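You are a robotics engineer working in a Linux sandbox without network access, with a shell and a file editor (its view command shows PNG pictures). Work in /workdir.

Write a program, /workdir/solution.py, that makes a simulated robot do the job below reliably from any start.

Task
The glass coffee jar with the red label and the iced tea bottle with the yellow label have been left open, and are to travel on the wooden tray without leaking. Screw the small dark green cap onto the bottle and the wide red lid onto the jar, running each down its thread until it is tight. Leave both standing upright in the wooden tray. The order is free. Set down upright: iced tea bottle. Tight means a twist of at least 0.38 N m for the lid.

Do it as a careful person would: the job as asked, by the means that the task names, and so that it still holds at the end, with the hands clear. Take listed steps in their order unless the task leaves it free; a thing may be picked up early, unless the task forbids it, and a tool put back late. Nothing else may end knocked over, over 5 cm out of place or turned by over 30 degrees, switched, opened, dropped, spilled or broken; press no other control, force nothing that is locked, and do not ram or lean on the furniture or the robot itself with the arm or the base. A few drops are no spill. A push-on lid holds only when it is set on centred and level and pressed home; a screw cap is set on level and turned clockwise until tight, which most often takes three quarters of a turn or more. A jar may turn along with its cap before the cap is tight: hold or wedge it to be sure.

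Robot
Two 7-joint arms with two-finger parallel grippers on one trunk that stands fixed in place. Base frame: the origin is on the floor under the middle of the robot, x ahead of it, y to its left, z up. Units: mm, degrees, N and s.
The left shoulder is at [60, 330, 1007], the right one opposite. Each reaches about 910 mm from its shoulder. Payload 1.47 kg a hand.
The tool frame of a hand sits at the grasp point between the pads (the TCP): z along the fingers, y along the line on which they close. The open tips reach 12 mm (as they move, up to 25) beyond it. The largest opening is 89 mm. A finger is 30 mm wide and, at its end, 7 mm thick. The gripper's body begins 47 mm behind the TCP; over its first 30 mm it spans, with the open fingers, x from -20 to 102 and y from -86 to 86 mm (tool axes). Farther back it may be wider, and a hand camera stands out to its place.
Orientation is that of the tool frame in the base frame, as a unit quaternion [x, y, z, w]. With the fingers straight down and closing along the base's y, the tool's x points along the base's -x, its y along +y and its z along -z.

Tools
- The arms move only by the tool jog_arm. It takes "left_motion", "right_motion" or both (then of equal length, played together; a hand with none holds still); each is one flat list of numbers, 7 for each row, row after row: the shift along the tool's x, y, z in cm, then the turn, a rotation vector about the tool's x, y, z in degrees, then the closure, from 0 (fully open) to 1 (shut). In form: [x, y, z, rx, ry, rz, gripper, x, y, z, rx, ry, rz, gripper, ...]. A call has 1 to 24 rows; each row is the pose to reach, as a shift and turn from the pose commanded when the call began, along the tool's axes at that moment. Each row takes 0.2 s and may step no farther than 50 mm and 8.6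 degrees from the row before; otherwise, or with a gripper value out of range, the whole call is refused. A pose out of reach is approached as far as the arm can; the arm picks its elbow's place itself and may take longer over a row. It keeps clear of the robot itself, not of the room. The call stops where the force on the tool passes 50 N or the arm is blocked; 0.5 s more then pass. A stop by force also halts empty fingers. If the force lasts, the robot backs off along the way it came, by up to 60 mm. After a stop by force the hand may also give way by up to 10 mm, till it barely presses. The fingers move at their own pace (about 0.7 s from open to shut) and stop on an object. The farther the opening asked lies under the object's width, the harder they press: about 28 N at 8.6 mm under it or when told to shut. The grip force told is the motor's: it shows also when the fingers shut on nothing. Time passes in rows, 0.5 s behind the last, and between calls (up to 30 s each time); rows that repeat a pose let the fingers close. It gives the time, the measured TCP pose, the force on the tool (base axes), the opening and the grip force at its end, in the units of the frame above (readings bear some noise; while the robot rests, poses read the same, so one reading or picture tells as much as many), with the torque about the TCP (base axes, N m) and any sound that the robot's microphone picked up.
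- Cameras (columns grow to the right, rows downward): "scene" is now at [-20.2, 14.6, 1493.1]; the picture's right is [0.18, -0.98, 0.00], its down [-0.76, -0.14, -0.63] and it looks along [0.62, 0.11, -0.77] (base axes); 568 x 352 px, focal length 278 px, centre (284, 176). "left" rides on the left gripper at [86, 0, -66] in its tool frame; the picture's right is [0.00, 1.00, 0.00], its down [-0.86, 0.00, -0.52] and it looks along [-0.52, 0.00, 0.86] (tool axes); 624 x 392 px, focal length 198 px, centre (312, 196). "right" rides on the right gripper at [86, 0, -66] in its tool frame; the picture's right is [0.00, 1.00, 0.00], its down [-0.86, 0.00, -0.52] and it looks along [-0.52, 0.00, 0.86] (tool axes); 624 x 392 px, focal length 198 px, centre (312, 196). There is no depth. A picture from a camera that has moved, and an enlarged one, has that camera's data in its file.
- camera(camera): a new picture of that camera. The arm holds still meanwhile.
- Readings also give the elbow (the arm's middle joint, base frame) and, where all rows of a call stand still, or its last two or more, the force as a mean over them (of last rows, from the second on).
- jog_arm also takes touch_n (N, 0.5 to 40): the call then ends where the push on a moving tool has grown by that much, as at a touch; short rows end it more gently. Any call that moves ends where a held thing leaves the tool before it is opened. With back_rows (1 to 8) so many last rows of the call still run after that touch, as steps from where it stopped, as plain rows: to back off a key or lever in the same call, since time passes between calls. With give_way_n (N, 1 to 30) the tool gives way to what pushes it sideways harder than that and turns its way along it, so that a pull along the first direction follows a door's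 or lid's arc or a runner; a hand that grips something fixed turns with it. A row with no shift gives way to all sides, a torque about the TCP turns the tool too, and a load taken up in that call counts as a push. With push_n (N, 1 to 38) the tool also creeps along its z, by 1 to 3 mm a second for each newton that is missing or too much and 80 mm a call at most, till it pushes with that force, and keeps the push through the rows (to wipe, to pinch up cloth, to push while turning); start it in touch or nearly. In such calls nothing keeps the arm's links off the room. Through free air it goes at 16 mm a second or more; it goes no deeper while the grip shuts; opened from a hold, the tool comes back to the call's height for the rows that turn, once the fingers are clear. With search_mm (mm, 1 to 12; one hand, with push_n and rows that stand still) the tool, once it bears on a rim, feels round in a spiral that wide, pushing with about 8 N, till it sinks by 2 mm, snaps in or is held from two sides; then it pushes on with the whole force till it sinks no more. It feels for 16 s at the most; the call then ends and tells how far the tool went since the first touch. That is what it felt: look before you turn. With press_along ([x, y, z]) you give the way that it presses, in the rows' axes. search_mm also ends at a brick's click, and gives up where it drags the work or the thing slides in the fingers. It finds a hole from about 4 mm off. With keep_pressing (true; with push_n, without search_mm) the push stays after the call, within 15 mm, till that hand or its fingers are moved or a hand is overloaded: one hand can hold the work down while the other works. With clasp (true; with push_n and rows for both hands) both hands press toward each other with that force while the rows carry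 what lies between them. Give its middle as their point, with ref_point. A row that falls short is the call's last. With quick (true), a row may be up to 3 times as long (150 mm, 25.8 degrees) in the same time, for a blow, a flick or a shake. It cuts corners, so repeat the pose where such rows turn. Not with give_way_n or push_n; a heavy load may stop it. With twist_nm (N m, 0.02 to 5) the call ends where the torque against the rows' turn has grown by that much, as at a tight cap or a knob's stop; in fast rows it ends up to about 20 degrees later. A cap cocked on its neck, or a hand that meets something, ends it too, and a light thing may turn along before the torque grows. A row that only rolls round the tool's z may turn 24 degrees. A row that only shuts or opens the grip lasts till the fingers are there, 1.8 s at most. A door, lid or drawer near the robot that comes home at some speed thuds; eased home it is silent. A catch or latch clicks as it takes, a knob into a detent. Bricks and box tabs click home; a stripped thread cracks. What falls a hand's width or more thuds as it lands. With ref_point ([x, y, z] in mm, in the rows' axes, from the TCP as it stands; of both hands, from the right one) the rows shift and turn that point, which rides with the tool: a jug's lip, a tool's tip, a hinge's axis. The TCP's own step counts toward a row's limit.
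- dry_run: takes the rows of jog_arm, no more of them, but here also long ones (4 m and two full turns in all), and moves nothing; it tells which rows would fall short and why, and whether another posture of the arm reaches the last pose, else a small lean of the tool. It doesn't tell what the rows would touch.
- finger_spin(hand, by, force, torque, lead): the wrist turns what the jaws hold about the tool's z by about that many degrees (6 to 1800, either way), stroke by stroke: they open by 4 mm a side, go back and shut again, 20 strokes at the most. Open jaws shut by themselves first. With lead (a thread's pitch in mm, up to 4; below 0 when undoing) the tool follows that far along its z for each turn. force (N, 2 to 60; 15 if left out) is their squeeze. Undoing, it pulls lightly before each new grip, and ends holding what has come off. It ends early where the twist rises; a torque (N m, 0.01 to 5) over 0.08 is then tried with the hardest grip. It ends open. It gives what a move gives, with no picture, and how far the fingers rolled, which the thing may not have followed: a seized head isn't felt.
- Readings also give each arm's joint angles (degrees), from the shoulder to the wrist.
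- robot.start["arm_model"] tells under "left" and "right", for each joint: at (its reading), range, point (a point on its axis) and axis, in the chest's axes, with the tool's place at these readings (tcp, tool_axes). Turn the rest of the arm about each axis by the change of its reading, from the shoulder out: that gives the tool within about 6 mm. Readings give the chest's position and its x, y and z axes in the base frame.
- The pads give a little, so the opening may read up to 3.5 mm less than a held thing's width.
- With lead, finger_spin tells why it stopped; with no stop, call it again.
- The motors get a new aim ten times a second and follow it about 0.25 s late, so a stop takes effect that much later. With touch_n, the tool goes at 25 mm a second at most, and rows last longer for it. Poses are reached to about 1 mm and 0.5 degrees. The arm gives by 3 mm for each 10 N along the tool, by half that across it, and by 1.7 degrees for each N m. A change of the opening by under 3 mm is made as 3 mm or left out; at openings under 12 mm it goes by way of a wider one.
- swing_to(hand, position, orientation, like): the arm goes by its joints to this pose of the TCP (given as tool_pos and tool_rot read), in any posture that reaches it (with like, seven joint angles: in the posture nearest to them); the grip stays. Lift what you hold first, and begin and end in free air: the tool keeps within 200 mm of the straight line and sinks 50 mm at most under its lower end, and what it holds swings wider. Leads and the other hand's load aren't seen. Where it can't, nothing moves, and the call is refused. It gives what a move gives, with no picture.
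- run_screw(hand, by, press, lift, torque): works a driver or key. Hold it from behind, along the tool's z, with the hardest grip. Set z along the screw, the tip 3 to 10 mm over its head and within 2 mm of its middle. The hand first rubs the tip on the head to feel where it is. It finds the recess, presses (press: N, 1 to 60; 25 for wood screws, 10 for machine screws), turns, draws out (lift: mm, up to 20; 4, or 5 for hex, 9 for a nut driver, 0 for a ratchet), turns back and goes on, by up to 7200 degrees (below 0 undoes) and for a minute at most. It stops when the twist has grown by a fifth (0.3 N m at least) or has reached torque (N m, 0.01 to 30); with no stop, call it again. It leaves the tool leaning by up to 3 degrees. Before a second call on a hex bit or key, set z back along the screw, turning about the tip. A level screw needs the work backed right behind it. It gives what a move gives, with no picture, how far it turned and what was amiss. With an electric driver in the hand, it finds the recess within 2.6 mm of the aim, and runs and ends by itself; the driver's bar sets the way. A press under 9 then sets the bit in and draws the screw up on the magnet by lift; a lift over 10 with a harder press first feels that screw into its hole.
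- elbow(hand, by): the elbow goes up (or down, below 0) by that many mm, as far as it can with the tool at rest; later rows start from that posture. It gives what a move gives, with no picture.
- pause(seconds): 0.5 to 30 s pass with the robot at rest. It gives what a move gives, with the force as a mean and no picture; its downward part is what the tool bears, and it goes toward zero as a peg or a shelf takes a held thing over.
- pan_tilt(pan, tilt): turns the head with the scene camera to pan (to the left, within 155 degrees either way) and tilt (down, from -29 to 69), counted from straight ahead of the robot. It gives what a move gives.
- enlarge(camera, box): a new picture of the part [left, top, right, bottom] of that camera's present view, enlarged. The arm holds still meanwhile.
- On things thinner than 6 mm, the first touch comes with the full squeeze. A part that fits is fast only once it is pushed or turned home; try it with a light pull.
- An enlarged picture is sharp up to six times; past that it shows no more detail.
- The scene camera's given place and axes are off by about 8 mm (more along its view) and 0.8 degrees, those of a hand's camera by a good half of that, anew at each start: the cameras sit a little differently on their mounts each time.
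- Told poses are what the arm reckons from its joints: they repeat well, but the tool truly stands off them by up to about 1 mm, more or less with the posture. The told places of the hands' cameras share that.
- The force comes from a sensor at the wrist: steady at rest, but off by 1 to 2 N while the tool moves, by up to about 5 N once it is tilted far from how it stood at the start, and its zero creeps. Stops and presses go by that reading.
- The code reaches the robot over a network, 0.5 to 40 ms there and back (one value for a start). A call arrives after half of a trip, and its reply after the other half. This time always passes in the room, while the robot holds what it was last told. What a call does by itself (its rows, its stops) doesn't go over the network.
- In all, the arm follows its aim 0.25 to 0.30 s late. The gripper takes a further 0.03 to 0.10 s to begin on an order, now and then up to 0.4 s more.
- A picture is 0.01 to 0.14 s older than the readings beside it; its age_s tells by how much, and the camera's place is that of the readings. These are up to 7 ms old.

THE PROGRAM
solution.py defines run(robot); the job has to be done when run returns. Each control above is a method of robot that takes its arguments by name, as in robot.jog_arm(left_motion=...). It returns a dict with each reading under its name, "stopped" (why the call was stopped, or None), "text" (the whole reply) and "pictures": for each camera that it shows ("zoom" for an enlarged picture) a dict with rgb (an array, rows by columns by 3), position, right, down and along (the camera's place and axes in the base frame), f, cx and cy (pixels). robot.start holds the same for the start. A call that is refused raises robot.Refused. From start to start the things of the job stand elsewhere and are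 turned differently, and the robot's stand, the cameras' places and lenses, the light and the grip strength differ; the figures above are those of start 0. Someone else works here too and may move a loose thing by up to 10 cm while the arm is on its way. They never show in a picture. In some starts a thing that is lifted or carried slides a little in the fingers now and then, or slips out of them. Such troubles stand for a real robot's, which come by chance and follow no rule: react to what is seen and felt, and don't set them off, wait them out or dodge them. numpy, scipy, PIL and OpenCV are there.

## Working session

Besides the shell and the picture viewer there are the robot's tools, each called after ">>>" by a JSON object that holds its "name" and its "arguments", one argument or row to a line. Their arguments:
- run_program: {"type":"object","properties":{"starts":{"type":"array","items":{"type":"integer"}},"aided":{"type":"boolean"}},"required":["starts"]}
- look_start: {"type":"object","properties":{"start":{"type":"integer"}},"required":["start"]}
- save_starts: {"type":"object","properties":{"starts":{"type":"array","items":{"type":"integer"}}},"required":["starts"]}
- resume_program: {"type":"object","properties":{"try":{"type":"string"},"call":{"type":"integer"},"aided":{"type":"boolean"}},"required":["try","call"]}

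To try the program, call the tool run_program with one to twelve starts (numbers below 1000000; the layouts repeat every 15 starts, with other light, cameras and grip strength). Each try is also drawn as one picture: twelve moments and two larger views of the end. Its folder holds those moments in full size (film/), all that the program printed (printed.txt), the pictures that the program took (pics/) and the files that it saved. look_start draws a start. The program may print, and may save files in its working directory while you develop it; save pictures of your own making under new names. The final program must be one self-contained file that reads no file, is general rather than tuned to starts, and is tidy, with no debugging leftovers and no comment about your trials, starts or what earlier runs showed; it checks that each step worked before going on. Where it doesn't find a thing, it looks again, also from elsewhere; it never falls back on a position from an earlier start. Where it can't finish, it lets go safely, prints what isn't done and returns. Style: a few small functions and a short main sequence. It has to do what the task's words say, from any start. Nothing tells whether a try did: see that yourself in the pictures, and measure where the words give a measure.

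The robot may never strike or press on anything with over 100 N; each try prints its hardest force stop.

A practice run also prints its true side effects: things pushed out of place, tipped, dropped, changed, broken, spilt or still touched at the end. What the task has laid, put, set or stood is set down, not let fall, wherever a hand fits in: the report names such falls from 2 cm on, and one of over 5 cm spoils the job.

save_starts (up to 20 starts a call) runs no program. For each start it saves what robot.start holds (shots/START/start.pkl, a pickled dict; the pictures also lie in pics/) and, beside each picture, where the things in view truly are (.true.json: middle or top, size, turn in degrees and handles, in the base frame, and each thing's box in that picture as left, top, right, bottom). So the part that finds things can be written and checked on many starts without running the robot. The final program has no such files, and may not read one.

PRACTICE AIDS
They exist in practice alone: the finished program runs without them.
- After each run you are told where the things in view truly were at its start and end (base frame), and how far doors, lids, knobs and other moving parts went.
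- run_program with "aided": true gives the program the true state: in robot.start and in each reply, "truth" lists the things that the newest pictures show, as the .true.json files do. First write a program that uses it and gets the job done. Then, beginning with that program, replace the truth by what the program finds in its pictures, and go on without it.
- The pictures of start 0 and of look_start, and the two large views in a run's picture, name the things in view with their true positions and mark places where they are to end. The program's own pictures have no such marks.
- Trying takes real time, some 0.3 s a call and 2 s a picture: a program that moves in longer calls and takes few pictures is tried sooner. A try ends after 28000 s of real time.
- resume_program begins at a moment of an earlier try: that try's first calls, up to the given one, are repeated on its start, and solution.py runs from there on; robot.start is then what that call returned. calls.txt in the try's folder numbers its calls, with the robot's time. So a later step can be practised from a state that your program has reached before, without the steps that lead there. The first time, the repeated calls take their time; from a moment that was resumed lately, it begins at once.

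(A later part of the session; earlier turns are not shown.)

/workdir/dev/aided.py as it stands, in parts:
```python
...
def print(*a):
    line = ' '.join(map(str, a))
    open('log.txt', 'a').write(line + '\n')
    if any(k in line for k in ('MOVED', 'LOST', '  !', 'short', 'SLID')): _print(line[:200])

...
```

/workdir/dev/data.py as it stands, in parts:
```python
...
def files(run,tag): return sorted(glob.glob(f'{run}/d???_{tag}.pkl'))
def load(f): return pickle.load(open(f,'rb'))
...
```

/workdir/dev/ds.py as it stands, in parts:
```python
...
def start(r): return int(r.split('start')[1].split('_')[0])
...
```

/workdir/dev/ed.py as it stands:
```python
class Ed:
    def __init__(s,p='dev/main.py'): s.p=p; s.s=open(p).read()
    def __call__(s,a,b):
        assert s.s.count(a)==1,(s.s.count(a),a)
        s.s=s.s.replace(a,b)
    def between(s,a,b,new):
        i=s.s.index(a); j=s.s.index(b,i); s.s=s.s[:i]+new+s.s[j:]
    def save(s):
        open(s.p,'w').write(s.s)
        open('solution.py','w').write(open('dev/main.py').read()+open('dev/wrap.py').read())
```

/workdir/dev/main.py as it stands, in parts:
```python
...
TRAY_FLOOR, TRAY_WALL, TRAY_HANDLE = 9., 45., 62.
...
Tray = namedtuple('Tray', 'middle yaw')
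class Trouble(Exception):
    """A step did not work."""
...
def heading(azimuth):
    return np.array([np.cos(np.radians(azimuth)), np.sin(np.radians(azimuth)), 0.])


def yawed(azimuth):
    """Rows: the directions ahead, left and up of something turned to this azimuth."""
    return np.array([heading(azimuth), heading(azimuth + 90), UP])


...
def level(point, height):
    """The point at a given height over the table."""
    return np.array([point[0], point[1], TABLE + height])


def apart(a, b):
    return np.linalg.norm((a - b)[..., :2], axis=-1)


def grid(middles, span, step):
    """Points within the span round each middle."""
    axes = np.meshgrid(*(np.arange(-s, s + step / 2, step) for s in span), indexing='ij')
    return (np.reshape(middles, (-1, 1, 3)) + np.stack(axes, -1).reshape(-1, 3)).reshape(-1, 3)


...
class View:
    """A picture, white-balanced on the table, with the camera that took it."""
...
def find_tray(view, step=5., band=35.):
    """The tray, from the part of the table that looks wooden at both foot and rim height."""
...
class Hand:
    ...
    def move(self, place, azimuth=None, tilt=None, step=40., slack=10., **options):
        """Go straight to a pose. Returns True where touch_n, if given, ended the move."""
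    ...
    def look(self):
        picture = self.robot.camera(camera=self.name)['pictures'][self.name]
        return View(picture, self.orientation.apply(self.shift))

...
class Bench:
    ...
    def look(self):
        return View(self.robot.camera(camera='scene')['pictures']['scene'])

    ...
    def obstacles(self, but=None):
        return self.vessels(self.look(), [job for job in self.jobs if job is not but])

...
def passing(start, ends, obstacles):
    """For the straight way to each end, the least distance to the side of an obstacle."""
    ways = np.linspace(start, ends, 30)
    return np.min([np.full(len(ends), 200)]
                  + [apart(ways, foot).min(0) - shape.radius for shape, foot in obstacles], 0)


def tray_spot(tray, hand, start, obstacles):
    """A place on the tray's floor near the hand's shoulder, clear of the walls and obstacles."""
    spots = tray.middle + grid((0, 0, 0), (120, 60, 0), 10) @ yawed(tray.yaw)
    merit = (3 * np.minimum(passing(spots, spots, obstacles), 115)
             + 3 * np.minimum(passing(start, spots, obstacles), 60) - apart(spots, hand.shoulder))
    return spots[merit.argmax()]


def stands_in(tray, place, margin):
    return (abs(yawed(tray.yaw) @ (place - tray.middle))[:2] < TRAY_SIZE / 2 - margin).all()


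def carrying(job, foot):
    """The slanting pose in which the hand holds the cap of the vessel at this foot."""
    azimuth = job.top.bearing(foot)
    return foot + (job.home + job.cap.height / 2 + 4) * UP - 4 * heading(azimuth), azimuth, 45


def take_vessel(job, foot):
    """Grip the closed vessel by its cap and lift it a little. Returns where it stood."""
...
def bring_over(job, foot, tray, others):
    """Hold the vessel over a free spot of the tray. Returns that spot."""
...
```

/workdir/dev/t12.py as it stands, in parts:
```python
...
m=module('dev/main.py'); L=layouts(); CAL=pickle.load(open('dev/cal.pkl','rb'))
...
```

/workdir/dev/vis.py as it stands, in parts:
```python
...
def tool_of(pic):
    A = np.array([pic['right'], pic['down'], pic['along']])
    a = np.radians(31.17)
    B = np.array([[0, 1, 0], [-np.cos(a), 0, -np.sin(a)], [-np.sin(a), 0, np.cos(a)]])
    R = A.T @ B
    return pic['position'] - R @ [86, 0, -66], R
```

>>> {"name": "run_program", "arguments": {
  "starts": [100,101,103,106,107,108,109,110]
}}

```text
start 100: the program ran to its end; ended at 1032 s after 649 calls; force stops 0; side effects: none; picture: runs/016_start100/film.png
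truly, at the start (base frame, mm): iced tea bottle middle [479.0, -190.0, 1001.0], turned -16.0 degrees; coffee jar middle [463.0, 72.0, 981.0], turned -157.0 degrees; tray top [806.0, -114.0, 909.0], turned 18.0 degrees; lid middle [452.0, 170.0, 913.0], turned -90.0 degrees; lid middle [390.0, -270.0, 907.0], turned -90.0 degrees; sponge middle [600.0, 310.0, 916.0]
truly, at the end (base frame, mm): iced tea bottle middle [677.0, -130.0, 1010.0], turned -18.0 degrees; coffee jar middle [460.0, 63.0, 981.0], turned -163.0 degrees; tray top [806.0, -114.0, 909.0], turned 18.0 degrees; lid middle [460.0, 63.0, 1054.0], turned -59.0 degrees; sponge middle [600.0, 310.0, 916.0]; lid middle [677.0, -130.0, 1108.0], turned 135.0 degrees
truly, parts that move: spray bottle trigger turns from 0 (shut) to 20 (open) degrees: -0 at the start, -0 to -0 on the way, -0 at the end
coffee jar: the left arm fell short
coffee jar: the left arm fell short
coffee jar: the left arm fell short
coffee jar: the left arm fell short
coffee jar: the left arm fell short
coffee jar: the left arm fell short
coffee jar: the left arm fell short
coffee jar: the left arm fell short
coffee jar: the left arm fell short
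coffee jar: the left arm fell short
coffee jar: the left arm fell short
coffee jar: the left arm fell short
coffee jar: the left arm fell short
coffee jar: the left arm fell short
coffee jar: the left arm fell short
coffee jar: the left arm fell short
coffee jar: the left arm fell short
coffee jar: the left arm fell short
coffee jar: the left arm fell short
iced tea bottle: tight, in the tray
coffee jar: tight, NOT in the tray

start 101: the program ran to its end; ended at 390 s after 263 calls; force stops 0; side effects: none; picture: runs/016_start101/film.png
truly, at the start (base frame, mm): iced tea bottle middle [414.0, -124.0, 1001.0], turned 57.0 degrees; coffee jar middle [384.0, 34.0, 981.0], turned -19.0 degrees; tray top [736.0, -43.0, 909.0], turned -83.0 degrees; lid middle [454.0, 170.0, 913.0], turned -90.0 degrees; lid middle [390.0, -270.0, 907.0], turned -90.0 degrees; sponge middle [600.0, 310.0, 916.0]
truly, at the end (base frame, mm): iced tea bottle middle [695.0, -159.0, 1010.0], turned 41.0 degrees; coffee jar middle [668.0, 77.0, 990.0], turned 1.0 degrees; tray top [736.0, -43.0, 909.0], turned -83.0 degrees; lid middle [695.0, -159.0, 1108.0], turned -4.0 degrees; sponge middle [600.0, 310.0, 916.0]; lid middle [668.0, 77.0, 1063.0], turned 75.0 degrees
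truly, parts that move: spray bottle trigger turns from 0 (shut) to 20 (open) degrees: -0 at the start, -0 to -0 on the way, -0 at the end
iced tea bottle: tight, in the tray
coffee jar: tight, in the tray

start 103: the program ran to its end; ended at 397 s after 262 calls; force stops 0; side effects: none; picture: runs/016_start103/film.png
truly, at the start (base frame, mm): iced tea bottle middle [459.0, -60.0, 1001.0], turned -84.0 degrees; coffee jar middle [571.0, 132.0, 981.0], turned -119.0 degrees; tray top [823.0, 50.0, 909.0], turned -90.0 degrees; lid middle [440.0, -170.0, 907.0], turned -90.0 degrees
truly, at the end (base frame, mm): iced tea bottle middle [817.0, -90.0, 1010.0], turned -102.0 degrees; coffee jar middle [811.0, 168.0, 990.0], turned -113.0 degrees; tray top [823.0, 50.0, 909.0], turned -90.0 degrees; sponge middle [650.0, 410.0, 916.0]
truly, parts that move: spray bottle trigger turns from 0 (shut) to 20 (open) degrees: -0 at the start, -0 to -0 on the way, -0 at the end
iced tea bottle: tight, in the tray
coffee jar: tight, in the tray

start 106: the program ran to its end; ended at 404 s after 266 calls; force stops 0; side effects: none; picture: runs/016_start106/film.png
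truly, at the start (base frame, mm): iced tea bottle middle [520.0, -113.0, 1001.0], turned -158.0 degrees; coffee jar middle [502.0, 78.0, 981.0], turned -115.0 degrees; tray top [827.0, -73.0, 909.0], turned 6.0 degrees; lid middle [440.0, -220.0, 907.0], turned -90.0 degrees; lid middle [539.0, 220.0, 913.0], turned -90.0 degrees
truly, at the end (base frame, mm): iced tea bottle middle [733.0, -141.0, 1010.0], turned -169.0 degrees; coffee jar middle [787.0, -17.0, 990.0], turned -114.0 degrees; tray top [827.0, -73.0, 909.0], turned 6.0 degrees; sponge middle [650.0, 360.0, 916.0]; lid middle [733.0, -141.0, 1108.0], turned 110.0 degrees
truly, parts that move: spray bottle trigger turns from 0 (shut) to 20 (open) degrees: -0 at the start, -0 to -0 on the way, -0 at the end
iced tea bottle: tight, in the tray
coffee jar: tight, in the tray

start 107: the program ran to its end; ended at 381 s after 251 calls; force stops 0; side effects: none; picture: runs/016_start107/film.png
truly, at the start (base frame, mm): iced tea bottle middle [407.0, -137.0, 1001.0], turned -142.0 degrees; coffee jar middle [393.0, 90.0, 981.0], turned 41.0 degrees; tray top [754.0, -10.0, 909.0], turned 112.0 degrees; lid middle [440.0, -220.0, 907.0], turned -90.0 degrees; lid middle [408.0, 220.0, 913.0], turned -90.0 degrees
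truly, at the end (base frame, mm): iced tea bottle middle [716.0, -81.0, 1010.0], turned -152.0 degrees; coffee jar middle [651.0, 81.0, 990.0], turned 50.0 degrees; tray top [754.0, -10.0, 909.0], turned 112.0 degrees; sponge middle [650.0, 360.0, 916.0]; spray bottle trigger middle [800.0, 395.0, 1125.0], turned to -0.0 degrees (shut 0.0, open 20.0); lid middle [651.0, 81.0, 1063.0], turned 33.0 degrees
truly, parts that move: spray bottle trigger turns from 0 (shut) to 20 (open) degrees: -0 at the start, -0 to -0 on the way, -0 at the end
iced tea bottle: tight, in the tray
coffee jar: tight, in the tray

start 108: the program ran to its end; ended at 390 s after 255 calls; force stops 0; side effects: none; picture: runs/016_start108/film.png
truly, at the start (base frame, mm): iced tea bottle middle [431.0, -19.0, 1001.0], turned 23.0 degrees; coffee jar middle [572.0, 181.0, 981.0], turned 102.0 degrees; tray top [787.0, 50.0, 909.0], turned -90.0 degrees; lid middle [390.0, -170.0, 907.0], turned -90.0 degrees; lid middle [467.0, 270.0, 913.0], turned -90.0 degrees
truly, at the end (base frame, mm): iced tea bottle middle [730.0, -62.0, 1010.0], turned 4.0 degrees; coffee jar middle [738.0, 168.0, 990.0], turned 103.0 degrees; tray top [787.0, 50.0, 909.0], turned -90.0 degrees; sponge middle [600.0, 410.0, 916.0]; lid middle [738.0, 168.0, 1063.0], turned -29.0 degrees
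truly, parts that move: spray bottle trigger turns from 0 (shut) to 20 (open) degrees: -0 at the start, -0 to -0 on the way, -0 at the end
iced tea bottle: tight, in the tray
coffee jar: tight, in the tray

start 109: the program ran to its end; ended at 377 s after 254 calls; force stops 0; side effects: none; picture: runs/016_start109/film.png
truly, at the start (base frame, mm): iced tea bottle middle [463.0, -23.0, 1001.0], turned -148.0 degrees; coffee jar middle [549.0, 164.0, 981.0], turned -111.0 degrees; tray top [806.0, 38.0, 909.0], turned -93.0 degrees; lid middle [490.0, -220.0, 907.0], turned -90.0 degrees; lid middle [452.0, 220.0, 913.0], turned -90.0 degrees
truly, at the end (base frame, mm): iced tea bottle middle [738.0, -61.0, 1010.0], turned -166.0 degrees; coffee jar middle [752.0, 177.0, 990.0], turned -106.0 degrees; tray top [806.0, 38.0, 909.0], turned -93.0 degrees; lid middle [752.0, 177.0, 1063.0], turned -72.0 degrees; sponge middle [700.0, 360.0, 916.0]
truly, parts that move: spray bottle trigger turns from 0 (shut) to 20 (open) degrees: -0 at the start, -0 to -0 on the way, -0 at the end
iced tea bottle: tight, in the tray
coffee jar: tight, in the tray

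start 110: the program ran to its end; ended at 405 s after 270 calls; force stops 0; side effects: none; picture: runs/016_start110/film.png
truly, at the start (base frame, mm): iced tea bottle middle [557.0, -110.0, 1001.0], turned -147.0 degrees; coffee jar middle [529.0, 20.0, 981.0], turned -174.0 degrees; tray top [817.0, -90.0, 909.0], turned -91.0 degrees; lid middle [543.0, 170.0, 913.0], turned -90.0 degrees; lid middle [440.0, -270.0, 907.0], turned -90.0 degrees
truly, at the end (base frame, mm): iced tea bottle middle [747.0, -196.0, 1010.0], turned -163.0 degrees; coffee jar middle [747.0, 46.0, 990.0], turned -163.0 degrees; tray top [817.0, -90.0, 909.0], turned -91.0 degrees; lid middle [747.0, -196.0, 1108.0], turned 22.0 degrees; sponge middle [650.0, 310.0, 916.0]
truly, parts that move: spray bottle trigger turns from 0 (shut) to 20 (open) degrees: -0 at the start, -0 to -0 on the way, -0 at the end
iced tea bottle: tight, in the tray
coffee jar: tight, in the tray
```

```bash
cd /workdir && python - <<'EOF'
import sys; sys.path.insert(0,'dev')
from ed import Ed
e=Ed()
e("OPEN = 89.\n","OPEN = 89.\nREACH = 780.                         # from the shoulder, for a hand that carries a vessel\n")
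e.between("def tray_spot(","def stands_in",'''def tray_spot(tray, hand, start, obstacles):
    """A place on the tray's floor toward the hand's own side, clear of the walls and obstacles."""
    spots = tray.middle + grid((0, 0, 0), (130, 60, 0), 10) @ yawed(tray.yaw)
    reach = apart(spots, hand.shoulder)
    merit = (np.interp(passing(spots, spots, obstacles), (0, 85, 115), (-2000, -60, 0))
             + 3 * np.minimum(passing(start, spots, obstacles), 70)
             + .4 * hand.side * spots[:, 1] - reach - 5 * np.maximum(reach - REACH, 0))
    return spots[merit.argmax()]


''')
e.between("def bring_over(","    down = carrying",'''def bring_over(job, foot, tray, others):
    """Hold the vessel over a free spot of the tray, watching the tray. Returns that spot."""
    hand, height = job.top, TRAY_HANDLE + 20
    hand.move(*carrying(job, level(foot, height)), step=25)
    for _ in range(4):
        tray = find_tray(hand.look()) or tray
        if stands_in(tray, foot, 70):
            return level(foot, TRAY_FLOOR)
        spot = tray_spot(tray, hand, foot, others)
        if passing(foot, spot[None], others)[0] < job.vessel.radius + 20:
            height = others[0][0].height + TRAY_FLOOR + 20
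            hand.move(*carrying(job, level(foot, height)), step=25)
        hand.move(*carrying(job, level(spot, height)), step=25)
        foot = spot
    raise Trouble('the tray does not stay in place')


def carry(bench, job, rough, tray):
    """Lift the closed vessel by its cap and stand it in the tray."""
    others = bench.obstacles(but=job)
    job.top, job.holder = sorted((job.top, job.holder), key=lambda hand: max(
        apart(tray_spot(tray, hand, rough, others), hand.shoulder), REACH + 40))
    hand, foot = job.top, take_vessel(job, rough)
    spot = bring_over(job, foot, tray, [(shape, place + foot - rough) for shape, place in others])
''')
e("    for _ in range(10):\n        try:\n            next_step","    for _ in range(8):\n        try:\n            next_step")
e.save()
EOF
cat > dev/t18.py <<'EOF'
from t12 import *
import types
rng=np.random.default_rng(0)
H={s:types.SimpleNamespace(side=s,shoulder=np.array([60,330.*s,1007])) for s in (1,-1)}
for k,l in sorted(L.items()):
    out=[]
    for n in range(40):
        d=np.zeros(3) if n==0 else m.heading(rng.uniform(0,360))*rng.uniform(50,100)
        tr=m.Tray(m.level(l['tray'][:3]+d,9),l['tray'][3]); b,j=l['bottle'][:3],l['jar'][:3]
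        if m.stands_in(tr,b,-45) or m.stands_in(tr,j,-50): continue
        res=[]
        o=[(m.JAR,j)]
        for foot,pref in (b,-1),(j,1):
            h=sorted((H[pref],H[-pref]),key=lambda h:max(m.apart(m.tray_spot(tr,h,foot,o),h.shoulder),m.REACH+40))[0]
            s=m.tray_spot(tr,h,foot,o); res+=[m.apart(s,h.shoulder),m.passing(foot,s[None],o)[0],h.side!=pref]; sep=m.apart(s,o[0][1]); o=[(m.BOTTLE,s)]
        out.append(res+[sep,s[1]])
    o=np.array(out).round(); print(k,'nominal',o[0].astype(int),'moved: reach',o[:,[0,3]].max(0),'pass',o[:,[1,4]].min(0),'swap',o[:,[2,5]].sum(0),'sep',o[:,6].min())
E=[]
for r in data.RUNS:
    for tag in 'i_clift','c_clift':
        for f in data.files(r,tag):
            d=data.load(f); p=d['pic']; t=m.find_tray(m.View(p,tool_of(p)[1]@CAL[r,d['cam']])); T=L[start(r)%15]['tray']
            E.append(np.r_[t.middle[:2]-T[:2],(t.yaw-T[3]+90)%180-90,tool_of(p)[0][2]] if t else [np.nan]*4)
E=np.array(E); print(len(E),np.isnan(E[:,0]).sum(),np.nanmax(abs(E),0),np.nanmin(E[:,3]))
EOF
python dev/t18.py
```

```text
0 nominal [677  99   0 706 200   0 260  80] moved: reach [773. 800.] pass [ 98. 158.] swap [0. 0.] sep 260.0
1 nominal [670 152   0 725  87   0 120 -27] moved: reach [761. 816.] pass [148.  87.] swap [0. 1.] sep 120.0
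2 nominal [709 187   0 637 200   0 260  88] moved: reach [791. 725.] pass [184. 157.] swap [0. 0.] sep 190.0
3 nominal [712 184   0 684 200   0 260 180] moved: reach [804. 782.] pass [147. 200.] swap [0. 0.] sep 260.0
4 nominal [721 162   0 711 200   0 260 171] moved: reach [804. 793.] pass [140. 199.] swap [0. 0.] sep 260.0
5 nominal [704  93   0 757 200   0 260  41] moved: reach [793. 819.] pass [93. 87.] swap [0. 6.] sep 120.0
6 nominal [707  82   0 707 200   0 260 130] moved: reach [799. 800.] pass [ 75. 149.] swap [0. 0.] sep 260.0
7 nominal [659 189   0 662  87   0 120  56] moved: reach [740. 740.] pass [167.  87.] swap [0. 0.] sep 120.0
8 nominal [684 200   0 659 200   0 260 171] moved: reach [748. 744.] pass [200. 200.] swap [0. 0.] sep 260.0
9 nominal [649 102   0 703 200   0 260  38] moved: reach [748. 800.] pass [ 85. 188.] swap [0. 0.] sep 260.0
10 nominal [652 200   0 740  87   0 120 -97] moved: reach [742. 818.] pass [200.  87.] swap [0. 2.] sep 120.0
11 nominal [650 121   0 651 200   0 260  79] moved: reach [725. 741.] pass [121. 200.] swap [0. 0.] sep 260.0
12 nominal [685 192   0 636 200   0 260 224] moved: reach [771. 725.] pass [155. 191.] swap [0. 0.] sep 260.0
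13 nominal [746 159   0 719 200   0 260 180] moved: reach [819. 821.] pass [50. 84.] swap [4. 0.] sep 120.0
14 nominal [619  93   0 597  87   0 120  78] moved: reach [707. 689.] pass [62. 75.] swap [0. 0.] sep 120.0
34 0 [   9.     12.      3.   1189.75] 1141.9371564175808
```

```bash
cd /workdir && cat > dev/stat.py <<'EOF'
import sys,glob,re,os,numpy as np,collections
Q=collections.defaultdict(list)
for pre in sys.argv[1:]:
  for r in sorted(glob.glob(f'/workdir/runs/{pre}*')):
    if not os.path.exists(r+'/log.txt'): continue
    sec=None; out=[]; strokes=0; T=[]; z=None; grip=0; cam=None
    for l in open(r+'/log.txt'):
        if l.startswith('>>'):
            if sec=='seat_cap': out.append(f'seat {z-900:.1f}'+'S'*srch)
            if sec=='run_down': out.append(f'{strokes}str')
            if sec=='tighten': out.append(f'{len(T)}st T{max(T or [0]):.2f} z{z-900:.1f} |')
            sec=l.split()[1]; strokes=0; T=[]; srch=0
        elif l.startswith('!!'): out.append('['+l[3:60].strip()+']')
        elif 'picture' in l: cam=l.split()[3:5]
        elif l.startswith('#'):
            m=re.search(r'\[ *([-\d.]+) +([-\d.]+) +([-\d.]+) *\] F .* T ([-\d.]+) gap ([\d.]+) ([\d.]+)',l); z=float(m[3]); grip=max(grip,float(m[6]))
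            strokes+='twist_nm' in l; srch+='search_mm' in l
            if sec=='tighten' and re.search(r'jog . 3  ',l) and float(m[6])>5: T.append(float(m[4]))
            if re.search(r"\['",l): out.append('<'+l[l.index("['"):][:70].strip()+'>')
        elif 'FIND' in l:
            Q[' '.join(l.split()[1:3]),cam[0]=='scene'].append((float(re.search(r'q=([-\d.]+)',l)[1]),os.path.basename(r)))
    print(os.path.basename(r)[4:],f'g{grip:.0f}',' '.join(out)[:420])
for k,v in sorted(Q.items()): print(k,sorted(v)[:3])
EOF
mv dev/stat.py dev/logstat.py; python dev/logstat.py 016
```

```text
Traceback (most recent call last):
  File "/workdir/dev/logstat.py", line 17, in <module>
    strokes+='twist_nm' in l; srch+='search_mm' in l
                              ^^^^
NameError: name 'srch' is not defined
```

>>> {"name": "run_program", "arguments": {
  "starts": [111,112,113,114,115,116,117,118,119,120]
}}

```text
start 111: the program ran to its end; ended at 394 s after 270 calls; force stops 0; side effects: none; picture: runs/017_start111/film.png
truly, at the start (base frame, mm): iced tea bottle middle [528.0, -80.0, 1001.0], turned 95.0 degrees; coffee jar middle [541.0, 41.0, 981.0], turned -170.0 degrees; tray top [798.0, 0.0, 909.0], turned -90.0 degrees; lid middle [478.0, 220.0, 913.0], turned -90.0 degrees; lid middle [440.0, -220.0, 907.0], turned -90.0 degrees
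truly, at the end (base frame, mm): iced tea bottle middle [739.0, -135.0, 1010.0], turned 77.0 degrees; coffee jar middle [736.0, 139.0, 990.0], turned -155.0 degrees; tray top [798.0, 0.0, 909.0], turned -90.0 degrees; sponge middle [650.0, 360.0, 916.0]; lid middle [739.0, -135.0, 1108.0], turned 23.0 degrees
truly, parts that move: spray bottle trigger turns from 0 (shut) to 20 (open) degrees: -0 at the start, -0 to -0 on the way, -0 at the end
iced tea bottle: tight, in the tray
coffee jar: tight, in the tray

start 112: the program ran to its end; ended at 385 s after 252 calls; force stops 0; side effects: none; picture: runs/017_start112/film.png
truly, at the start (base frame, mm): iced tea bottle middle [433.0, -85.0, 1001.0], turned 45.0 degrees; coffee jar middle [431.0, 145.0, 981.0], turned -3.0 degrees; tray top [793.0, -4.0, 909.0], turned 180.0 degrees; lid middle [440.0, -220.0, 907.0], turned -90.0 degrees; lid middle [440.0, 266.0, 913.0], turned -90.0 degrees
truly, at the end (base frame, mm): iced tea bottle middle [662.0, -64.0, 1010.0], turned 32.0 degrees; coffee jar middle [766.0, 46.0, 990.0], turned 1.0 degrees; tray top [793.0, -4.0, 909.0], turned 180.0 degrees; sponge middle [650.0, 360.0, 916.0]; lid middle [662.0, -64.0, 1108.0], turned -20.0 degrees
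truly, parts that move: spray bottle trigger turns from 0 (shut) to 20 (open) degrees: -0 at the start, -0 to -0 on the way, -0 at the end
iced tea bottle: tight, in the tray
coffee jar: tight, in the tray

start 113: the program ran to its end; ended at 374 s after 258 calls; force stops 0; side effects: none; picture: runs/017_start113/film.png
truly, at the start (base frame, mm): iced tea bottle middle [528.0, -81.0, 1001.0], turned -159.0 degrees; coffee jar middle [440.0, 151.0, 981.0], turned -141.0 degrees; tray top [760.0, 41.0, 909.0], turned -90.0 degrees; lid middle [440.0, 261.0, 913.0], turned -90.0 degrees; lid middle [440.0, -220.0, 907.0], turned -90.0 degrees
truly, at the end (base frame, mm): iced tea bottle middle [700.0, -83.0, 1010.0], turned -168.0 degrees; coffee jar middle [695.0, 178.0, 990.0], turned -130.0 degrees; tray top [760.0, 41.0, 909.0], turned -90.0 degrees; lid middle [695.0, 178.0, 1063.0], turned -13.0 degrees; sponge middle [650.0, 360.0, 916.0]; lid middle [700.0, -83.0, 1108.0], turned 11.0 degrees
truly, parts that move: spray bottle trigger turns from 0 (shut) to 20 (open) degrees: -0 at the start, -0 to -0 on the way, -0 at the end
iced tea bottle: tight, in the tray
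coffee jar: tight, in the tray

start 114: the program ran to its end; ended at 406 s after 266 calls; force stops 0; side effects: none; picture: runs/017_start114/film.png
truly, at the start (base frame, mm): iced tea bottle middle [370.0, -149.0, 1001.0], turned 47.0 degrees; coffee jar middle [443.0, -20.0, 981.0], turned 115.0 degrees; tray top [760.0, -92.0, 909.0], turned -90.0 degrees; lid middle [440.0, 128.0, 913.0], turned -90.0 degrees; lid middle [440.0, -270.0, 907.0], turned -90.0 degrees
truly, at the end (base frame, mm): iced tea bottle middle [700.0, -219.0, 1010.0], turned 25.0 degrees; coffee jar middle [695.0, 44.0, 990.0], turned 128.0 degrees; tray top [760.0, -92.0, 909.0], turned -90.0 degrees; lid middle [700.0, -219.0, 1108.0], turned 8.0 degrees; sponge middle [650.0, 310.0, 916.0]
truly, parts that move: spray bottle trigger turns from 0 (shut) to 20 (open) degrees: -0 at the start, -0 to -0 on the way, -0 at the end
coffee jar: left arm: stopped in row 7 (left hand): the held thing left the tool; the commanded pose is now the measured one
iced tea bottle: tight, in the tray
coffee jar: tight, in the tray

start 115: the program ran to its end; ended at 397 s after 262 calls; force stops 0; side effects: none; picture: runs/017_start115/film.png
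truly, at the start (base frame, mm): iced tea bottle middle [479.0, -190.0, 1001.0], turned -16.0 degrees; coffee jar middle [463.0, 72.0, 981.0], turned -157.0 degrees; tray top [806.0, -114.0, 909.0], turned 19.0 degrees; lid middle [390.0, -270.0, 907.0], turned -90.0 degrees; lid middle [452.0, 170.0, 913.0], turned -90.0 degrees
truly, at the end (base frame, mm): iced tea bottle middle [699.0, -214.0, 1010.0], turned -24.0 degrees; coffee jar middle [662.0, -89.0, 990.0], turned -159.0 degrees; tray top [806.0, -114.0, 909.0], turned 18.0 degrees; lid middle [699.0, -214.0, 1108.0], turned 134.0 degrees; sponge middle [600.0, 310.0, 916.0]; lid middle [662.0, -89.0, 1063.0], turned -40.0 degrees
truly, parts that move: spray bottle trigger turns from 0 (shut) to 20 (open) degrees: -0 at the start, -0 to -0 on the way, -0 at the end
iced tea bottle: tight, in the tray
coffee jar: tight, in the tray

start 116: the program ran to its end; ended at 374 s after 256 calls; force stops 0; side effects: none; picture: runs/017_start116/film.png
truly, at the start (base frame, mm): iced tea bottle middle [414.0, -124.0, 1001.0], turned 57.0 degrees; coffee jar middle [384.0, 34.0, 981.0], turned -19.0 degrees; tray top [736.0, -43.0, 909.0], turned -83.0 degrees; lid middle [390.0, -270.0, 907.0], turned -90.0 degrees; lid middle [454.0, 170.0, 913.0], turned -90.0 degrees
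truly, at the end (base frame, mm): iced tea bottle middle [688.0, -178.0, 1010.0], turned 40.0 degrees; coffee jar middle [657.0, 82.0, 990.0], turned 1.0 degrees; tray top [736.0, -43.0, 909.0], turned -83.0 degrees; lid middle [688.0, -178.0, 1108.0], turned -4.0 degrees; sponge middle [600.0, 310.0, 916.0]; lid middle [657.0, 82.0, 1063.0], turned 73.0 degrees
truly, parts that move: spray bottle trigger turns from 0 (shut) to 20 (open) degrees: -0 at the start, -0 to -0 on the way, -0 at the end
iced tea bottle: tight, in the tray
coffee jar: tight, in the tray

start 117: the program ran to its end; ended at 386 s after 257 calls; force stops 0; side effects: none; picture: runs/017_start117/film.png
truly, at the start (base frame, mm): iced tea bottle middle [408.0, -42.0, 1001.0], turned -116.0 degrees; coffee jar middle [525.0, 193.0, 981.0], turned -3.0 degrees; tray top [743.0, 92.0, 909.0], turned -92.0 degrees; lid middle [440.0, -170.0, 907.0], turned -90.0 degrees; lid middle [397.0, 270.0, 913.0], turned -90.0 degrees
truly, at the end (base frame, mm): iced tea bottle middle [677.0, -39.0, 1010.0], turned -131.0 degrees; coffee jar middle [685.0, 225.0, 990.0], turned 3.0 degrees; tray top [743.0, 92.0, 909.0], turned -92.0 degrees; lid middle [685.0, 225.0, 1063.0], turned 48.0 degrees; spray bottle trigger middle [789.0, 445.0, 1125.0], turned to -0.0 degrees (shut 0.0, open 20.0); sponge middle [650.0, 410.0, 916.0]
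truly, parts that move: spray bottle trigger turns from 0 (shut) to 20 (open) degrees: -0 at the start, -0 to -0 on the way, -0 at the end
iced tea bottle: tight, in the tray
coffee jar: tight, in the tray

start 118: the program ran to its end; ended at 389 s after 258 calls; force stops 0; side effects: none; picture: runs/017_start118/film.png
truly, at the start (base frame, mm): iced tea bottle middle [459.0, -60.0, 1001.0], turned -84.0 degrees; coffee jar middle [571.0, 132.0, 981.0], turned -119.0 degrees; tray top [823.0, 50.0, 909.0], turned -90.0 degrees; lid middle [440.0, -170.0, 907.0], turned -90.0 degrees; lid middle [503.0, 270.0, 913.0], turned -90.0 degrees
truly, at the end (base frame, mm): iced tea bottle middle [759.0, -79.0, 1010.0], turned -100.0 degrees; coffee jar middle [766.0, 154.0, 990.0], turned -115.0 degrees; tray top [823.0, 50.0, 909.0], turned -90.0 degrees; sponge middle [650.0, 410.0, 916.0]
truly, parts that move: spray bottle trigger turns from 0 (shut) to 20 (open) degrees: -0 at the start, -0 to -0 on the way, -0 at the end
iced tea bottle: tight, in the tray
coffee jar: tight, in the tray

start 119: the program ran to its end; ended at 377 s after 249 calls; force stops 0; side effects: none; picture: runs/017_start119/film.png
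truly, at the start (base frame, mm): iced tea bottle middle [372.0, -60.0, 1001.0], turned -165.0 degrees; coffee jar middle [420.0, 77.0, 981.0], turned -67.0 degrees; tray top [734.0, 25.0, 909.0], turned 3.0 degrees; lid middle [382.0, 220.0, 913.0], turned -90.0 degrees; lid middle [440.0, -220.0, 907.0], turned -90.0 degrees
truly, at the end (base frame, mm): iced tea bottle middle [609.0, -40.0, 1010.0], turned -180.0 degrees; coffee jar middle [607.0, 77.0, 990.0], turned -58.0 degrees; tray top [734.0, 25.0, 909.0], turned 3.0 degrees; spray bottle trigger middle [774.0, 395.0, 1125.0], turned to -0.0 degrees (shut 0.0, open 20.0); lid middle [607.0, 77.0, 1063.0], turned 89.0 degrees; sponge middle [650.0, 360.0, 916.0]; lid middle [609.0, -40.0, 1108.0], turned -21.0 degrees; spray bottle middle [762.0, 360.0, 1035.0], turned -110.0 degrees
truly, parts that move: spray bottle trigger turns from 0 (shut) to 20 (open) degrees: -0 at the start, -0 to -0 on the way, -0 at the end
iced tea bottle: tight, in the tray
coffee jar: tight, in the tray

start 120: the program ran to its end; ended at 373 s after 251 calls; force stops 0; side effects: none; picture: runs/017_start120/film.png
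truly, at the start (base frame, mm): iced tea bottle middle [549.0, -119.0, 1001.0], turned 117.0 degrees; coffee jar middle [544.0, 20.0, 981.0], turned 59.0 degrees; tray top [780.0, -50.0, 909.0], turned -90.0 degrees; lid middle [460.0, 170.0, 913.0], turned -90.0 degrees; lid middle [490.0, -270.0, 907.0], turned -90.0 degrees
truly, at the end (base frame, mm): iced tea bottle middle [721.0, -176.0, 1010.0], turned 106.0 degrees; coffee jar middle [721.0, 85.0, 990.0], turned 69.0 degrees; tray top [780.0, -50.0, 909.0], turned -90.0 degrees; lid middle [721.0, -176.0, 1108.0], turned 9.0 degrees
truly, parts that move: spray bottle trigger turns from 0 (shut) to 20 (open) degrees: -0 at the start, -0 to -0 on the way, -0 at the end
iced tea bottle: tight, in the tray
coffee jar: tight, in the tray
```

```bash
cd /workdir; cat dev/logstat.py; echo ------; cat dev/wrap.py; echo -----; wc dev/main.py; ls runs | tail -30
```

```text
import sys,glob,re,os,numpy as np,collections
Q=collections.defaultdict(list)
for pre in sys.argv[1:]:
  for r in sorted(glob.glob(f'/workdir/runs/{pre}*')):
    if not os.path.exists(r+'/log.txt'): continue
    sec=None; out=[]; strokes=0; T=[]; z=None; grip=0; cam=None
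    for l in open(r+'/log.txt'):
        if l.startswith('>>'):
            if sec=='seat_cap': out.append(f'seat {z-900:.1f}'+'S'*srch)
            if sec=='run_down': out.append(f'{strokes}str')
            if sec=='tighten': out.append(f'{len(T)}st T{max(T or [0]):.2f} z{z-900:.1f} |')
            sec=l.split()[1]; strokes=0; T=[]; srch=0
        elif l.startswith('!!'): out.append('['+l[3:60].strip()+']')
        elif 'picture' in l: cam=l.split()[3:5]
        elif l.startswith('#'):
            m=re.search(r'\[ *([-\d.]+) +([-\d.]+) +([-\d.]+) *\] F .* T ([-\d.]+) gap ([\d.]+) ([\d.]+)',l); z=float(m[3]); grip=max(grip,float(m[6]))
            strokes+='twist_nm' in l; srch+='search_mm' in l
            if sec=='tighten' and re.search(r'jog . 3  ',l) and float(m[6])>5: T.append(float(m[4]))
            if re.search(r"\['",l): out.append('<'+l[l.index("['"):][:70].strip()+'>')
        elif 'FIND' in l:
            Q[' '.join(l.split()[1:3]),cam[0]=='scene'].append((float(re.search(r'q=([-\d.]+)',l)[1]),os.path.basename(r)))
    print(os.path.basename(r)[4:],f'g{grip:.0f}',' '.join(out)[:420])
for k,v in sorted(Q.items()): print(k,sorted(v)[:3])
------


# ======================= DEV ONLY =======================
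import pickle as _pk, sys as _sys
_N = [0]; _T = {}
np.set_printoptions(precision=1, suppress=True, linewidth=200)
def _log(*a): open('log.txt', 'a').write(' '.join(map(str, a)) + '\n')
class _Robot:
    def __init__(s, r): s.r = r; s.start = r.start; s.Refused = r.Refused; s.n = 0
    def __getattr__(s, name):
        def call(**k):
            s.n += 1
            try: r = getattr(s.r, name)(**k)
            except s.r.Refused as e: _log('!! refused', name, e); raise
            if name == 'camera':
                _N[0] += 1
                tag = _sys._getframe(2).f_code.co_name
                _pk.dump(dict(pic=r['pictures'][k['camera']], cam=k['camera'], reply={a: b for a, b in r.items() if a != 'pictures'}), open(f'd{_N[0]:03d}_{tag}.pkl', 'wb'))
                _log(f'#{s.n} picture d{_N[0]:03d}', k['camera'], tag)
            else:
                extra = [l[:150] for l in r['text'].split('\n') if l.split(':')[0] not in r and 'allow' not in l]
                h = 'left' if 'left_motion' in k or k.get('hand') == 'left' else 'right'
                o = {a: b for a, b in k.items() if not a.endswith('motion') and a not in ('position', 'orientation', 'like')}
                _log(f'#{s.n} t={r["time"]}', name[:3], h[0], len(k.get(h + '_motion', [])) // 7, o or '', np.array(r[h + '_tool_pos']), 'F', np.array(r[h + '_contact_force']), 'T', r[h + '_wrist_torque'][2], 'gap', r[h + '_finger_gap'], r[h + '_finger_force'], extra or '', 'STOP' if r['stopped'] else '')
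            return r
        return call
_find = find
def find(view, shape, guess, span=(120, 120, 0), avoid=()):
    foot = _find(view, shape._replace(least=-1), guess, span, avoid)
    q = 0 if foot is None else float(likeness(view, shape, foot[None], 1)[0])
    _log('   FIND', shape.name, foot, 'q=%.2f' % q, '' if q > shape.least else 'REJECTED', '' if foot is None or span[0] > 200 else f'shift {foot - guess}')
    return foot if q > shape.least else None
_find_tray = find_tray
def find_tray(view):
    tray = _find_tray(view); _log('   TRAY', tray and (tray.middle, tray.yaw)); return tray
def _traced(fn):
    def g(*a, **k):
        _log('>>', fn.__name__)
        try: return fn(*a, **k)
        except Exception as e: _log('!!', fn.__name__, repr(e)); raise
    g.__name__ = fn.__name__
    return g
for _n in 'pick_cap hold_vessel bring_cap seat_cap run_down tighten carry put_back take_vessel bring_over clear_up'.split(): globals()[_n] = _traced(globals()[_n])
_run = run
def run(robot): _run(_Robot(robot))
-----
  733  3842 31234 dev/main.py
013_start1019
013_start20003
013_start20004
013_start31415
013_start777
014_start5
015_start100
015_start101
015_start102
015_start103
015_start104
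015_start105
016_start100
016_start101
016_start103
016_start106
016_start107
016_start108
016_start109
016_start110
017_start111
017_start112
017_start113
017_start114
017_start115
017_start116
017_start117
017_start118
017_start119
017_start120
```

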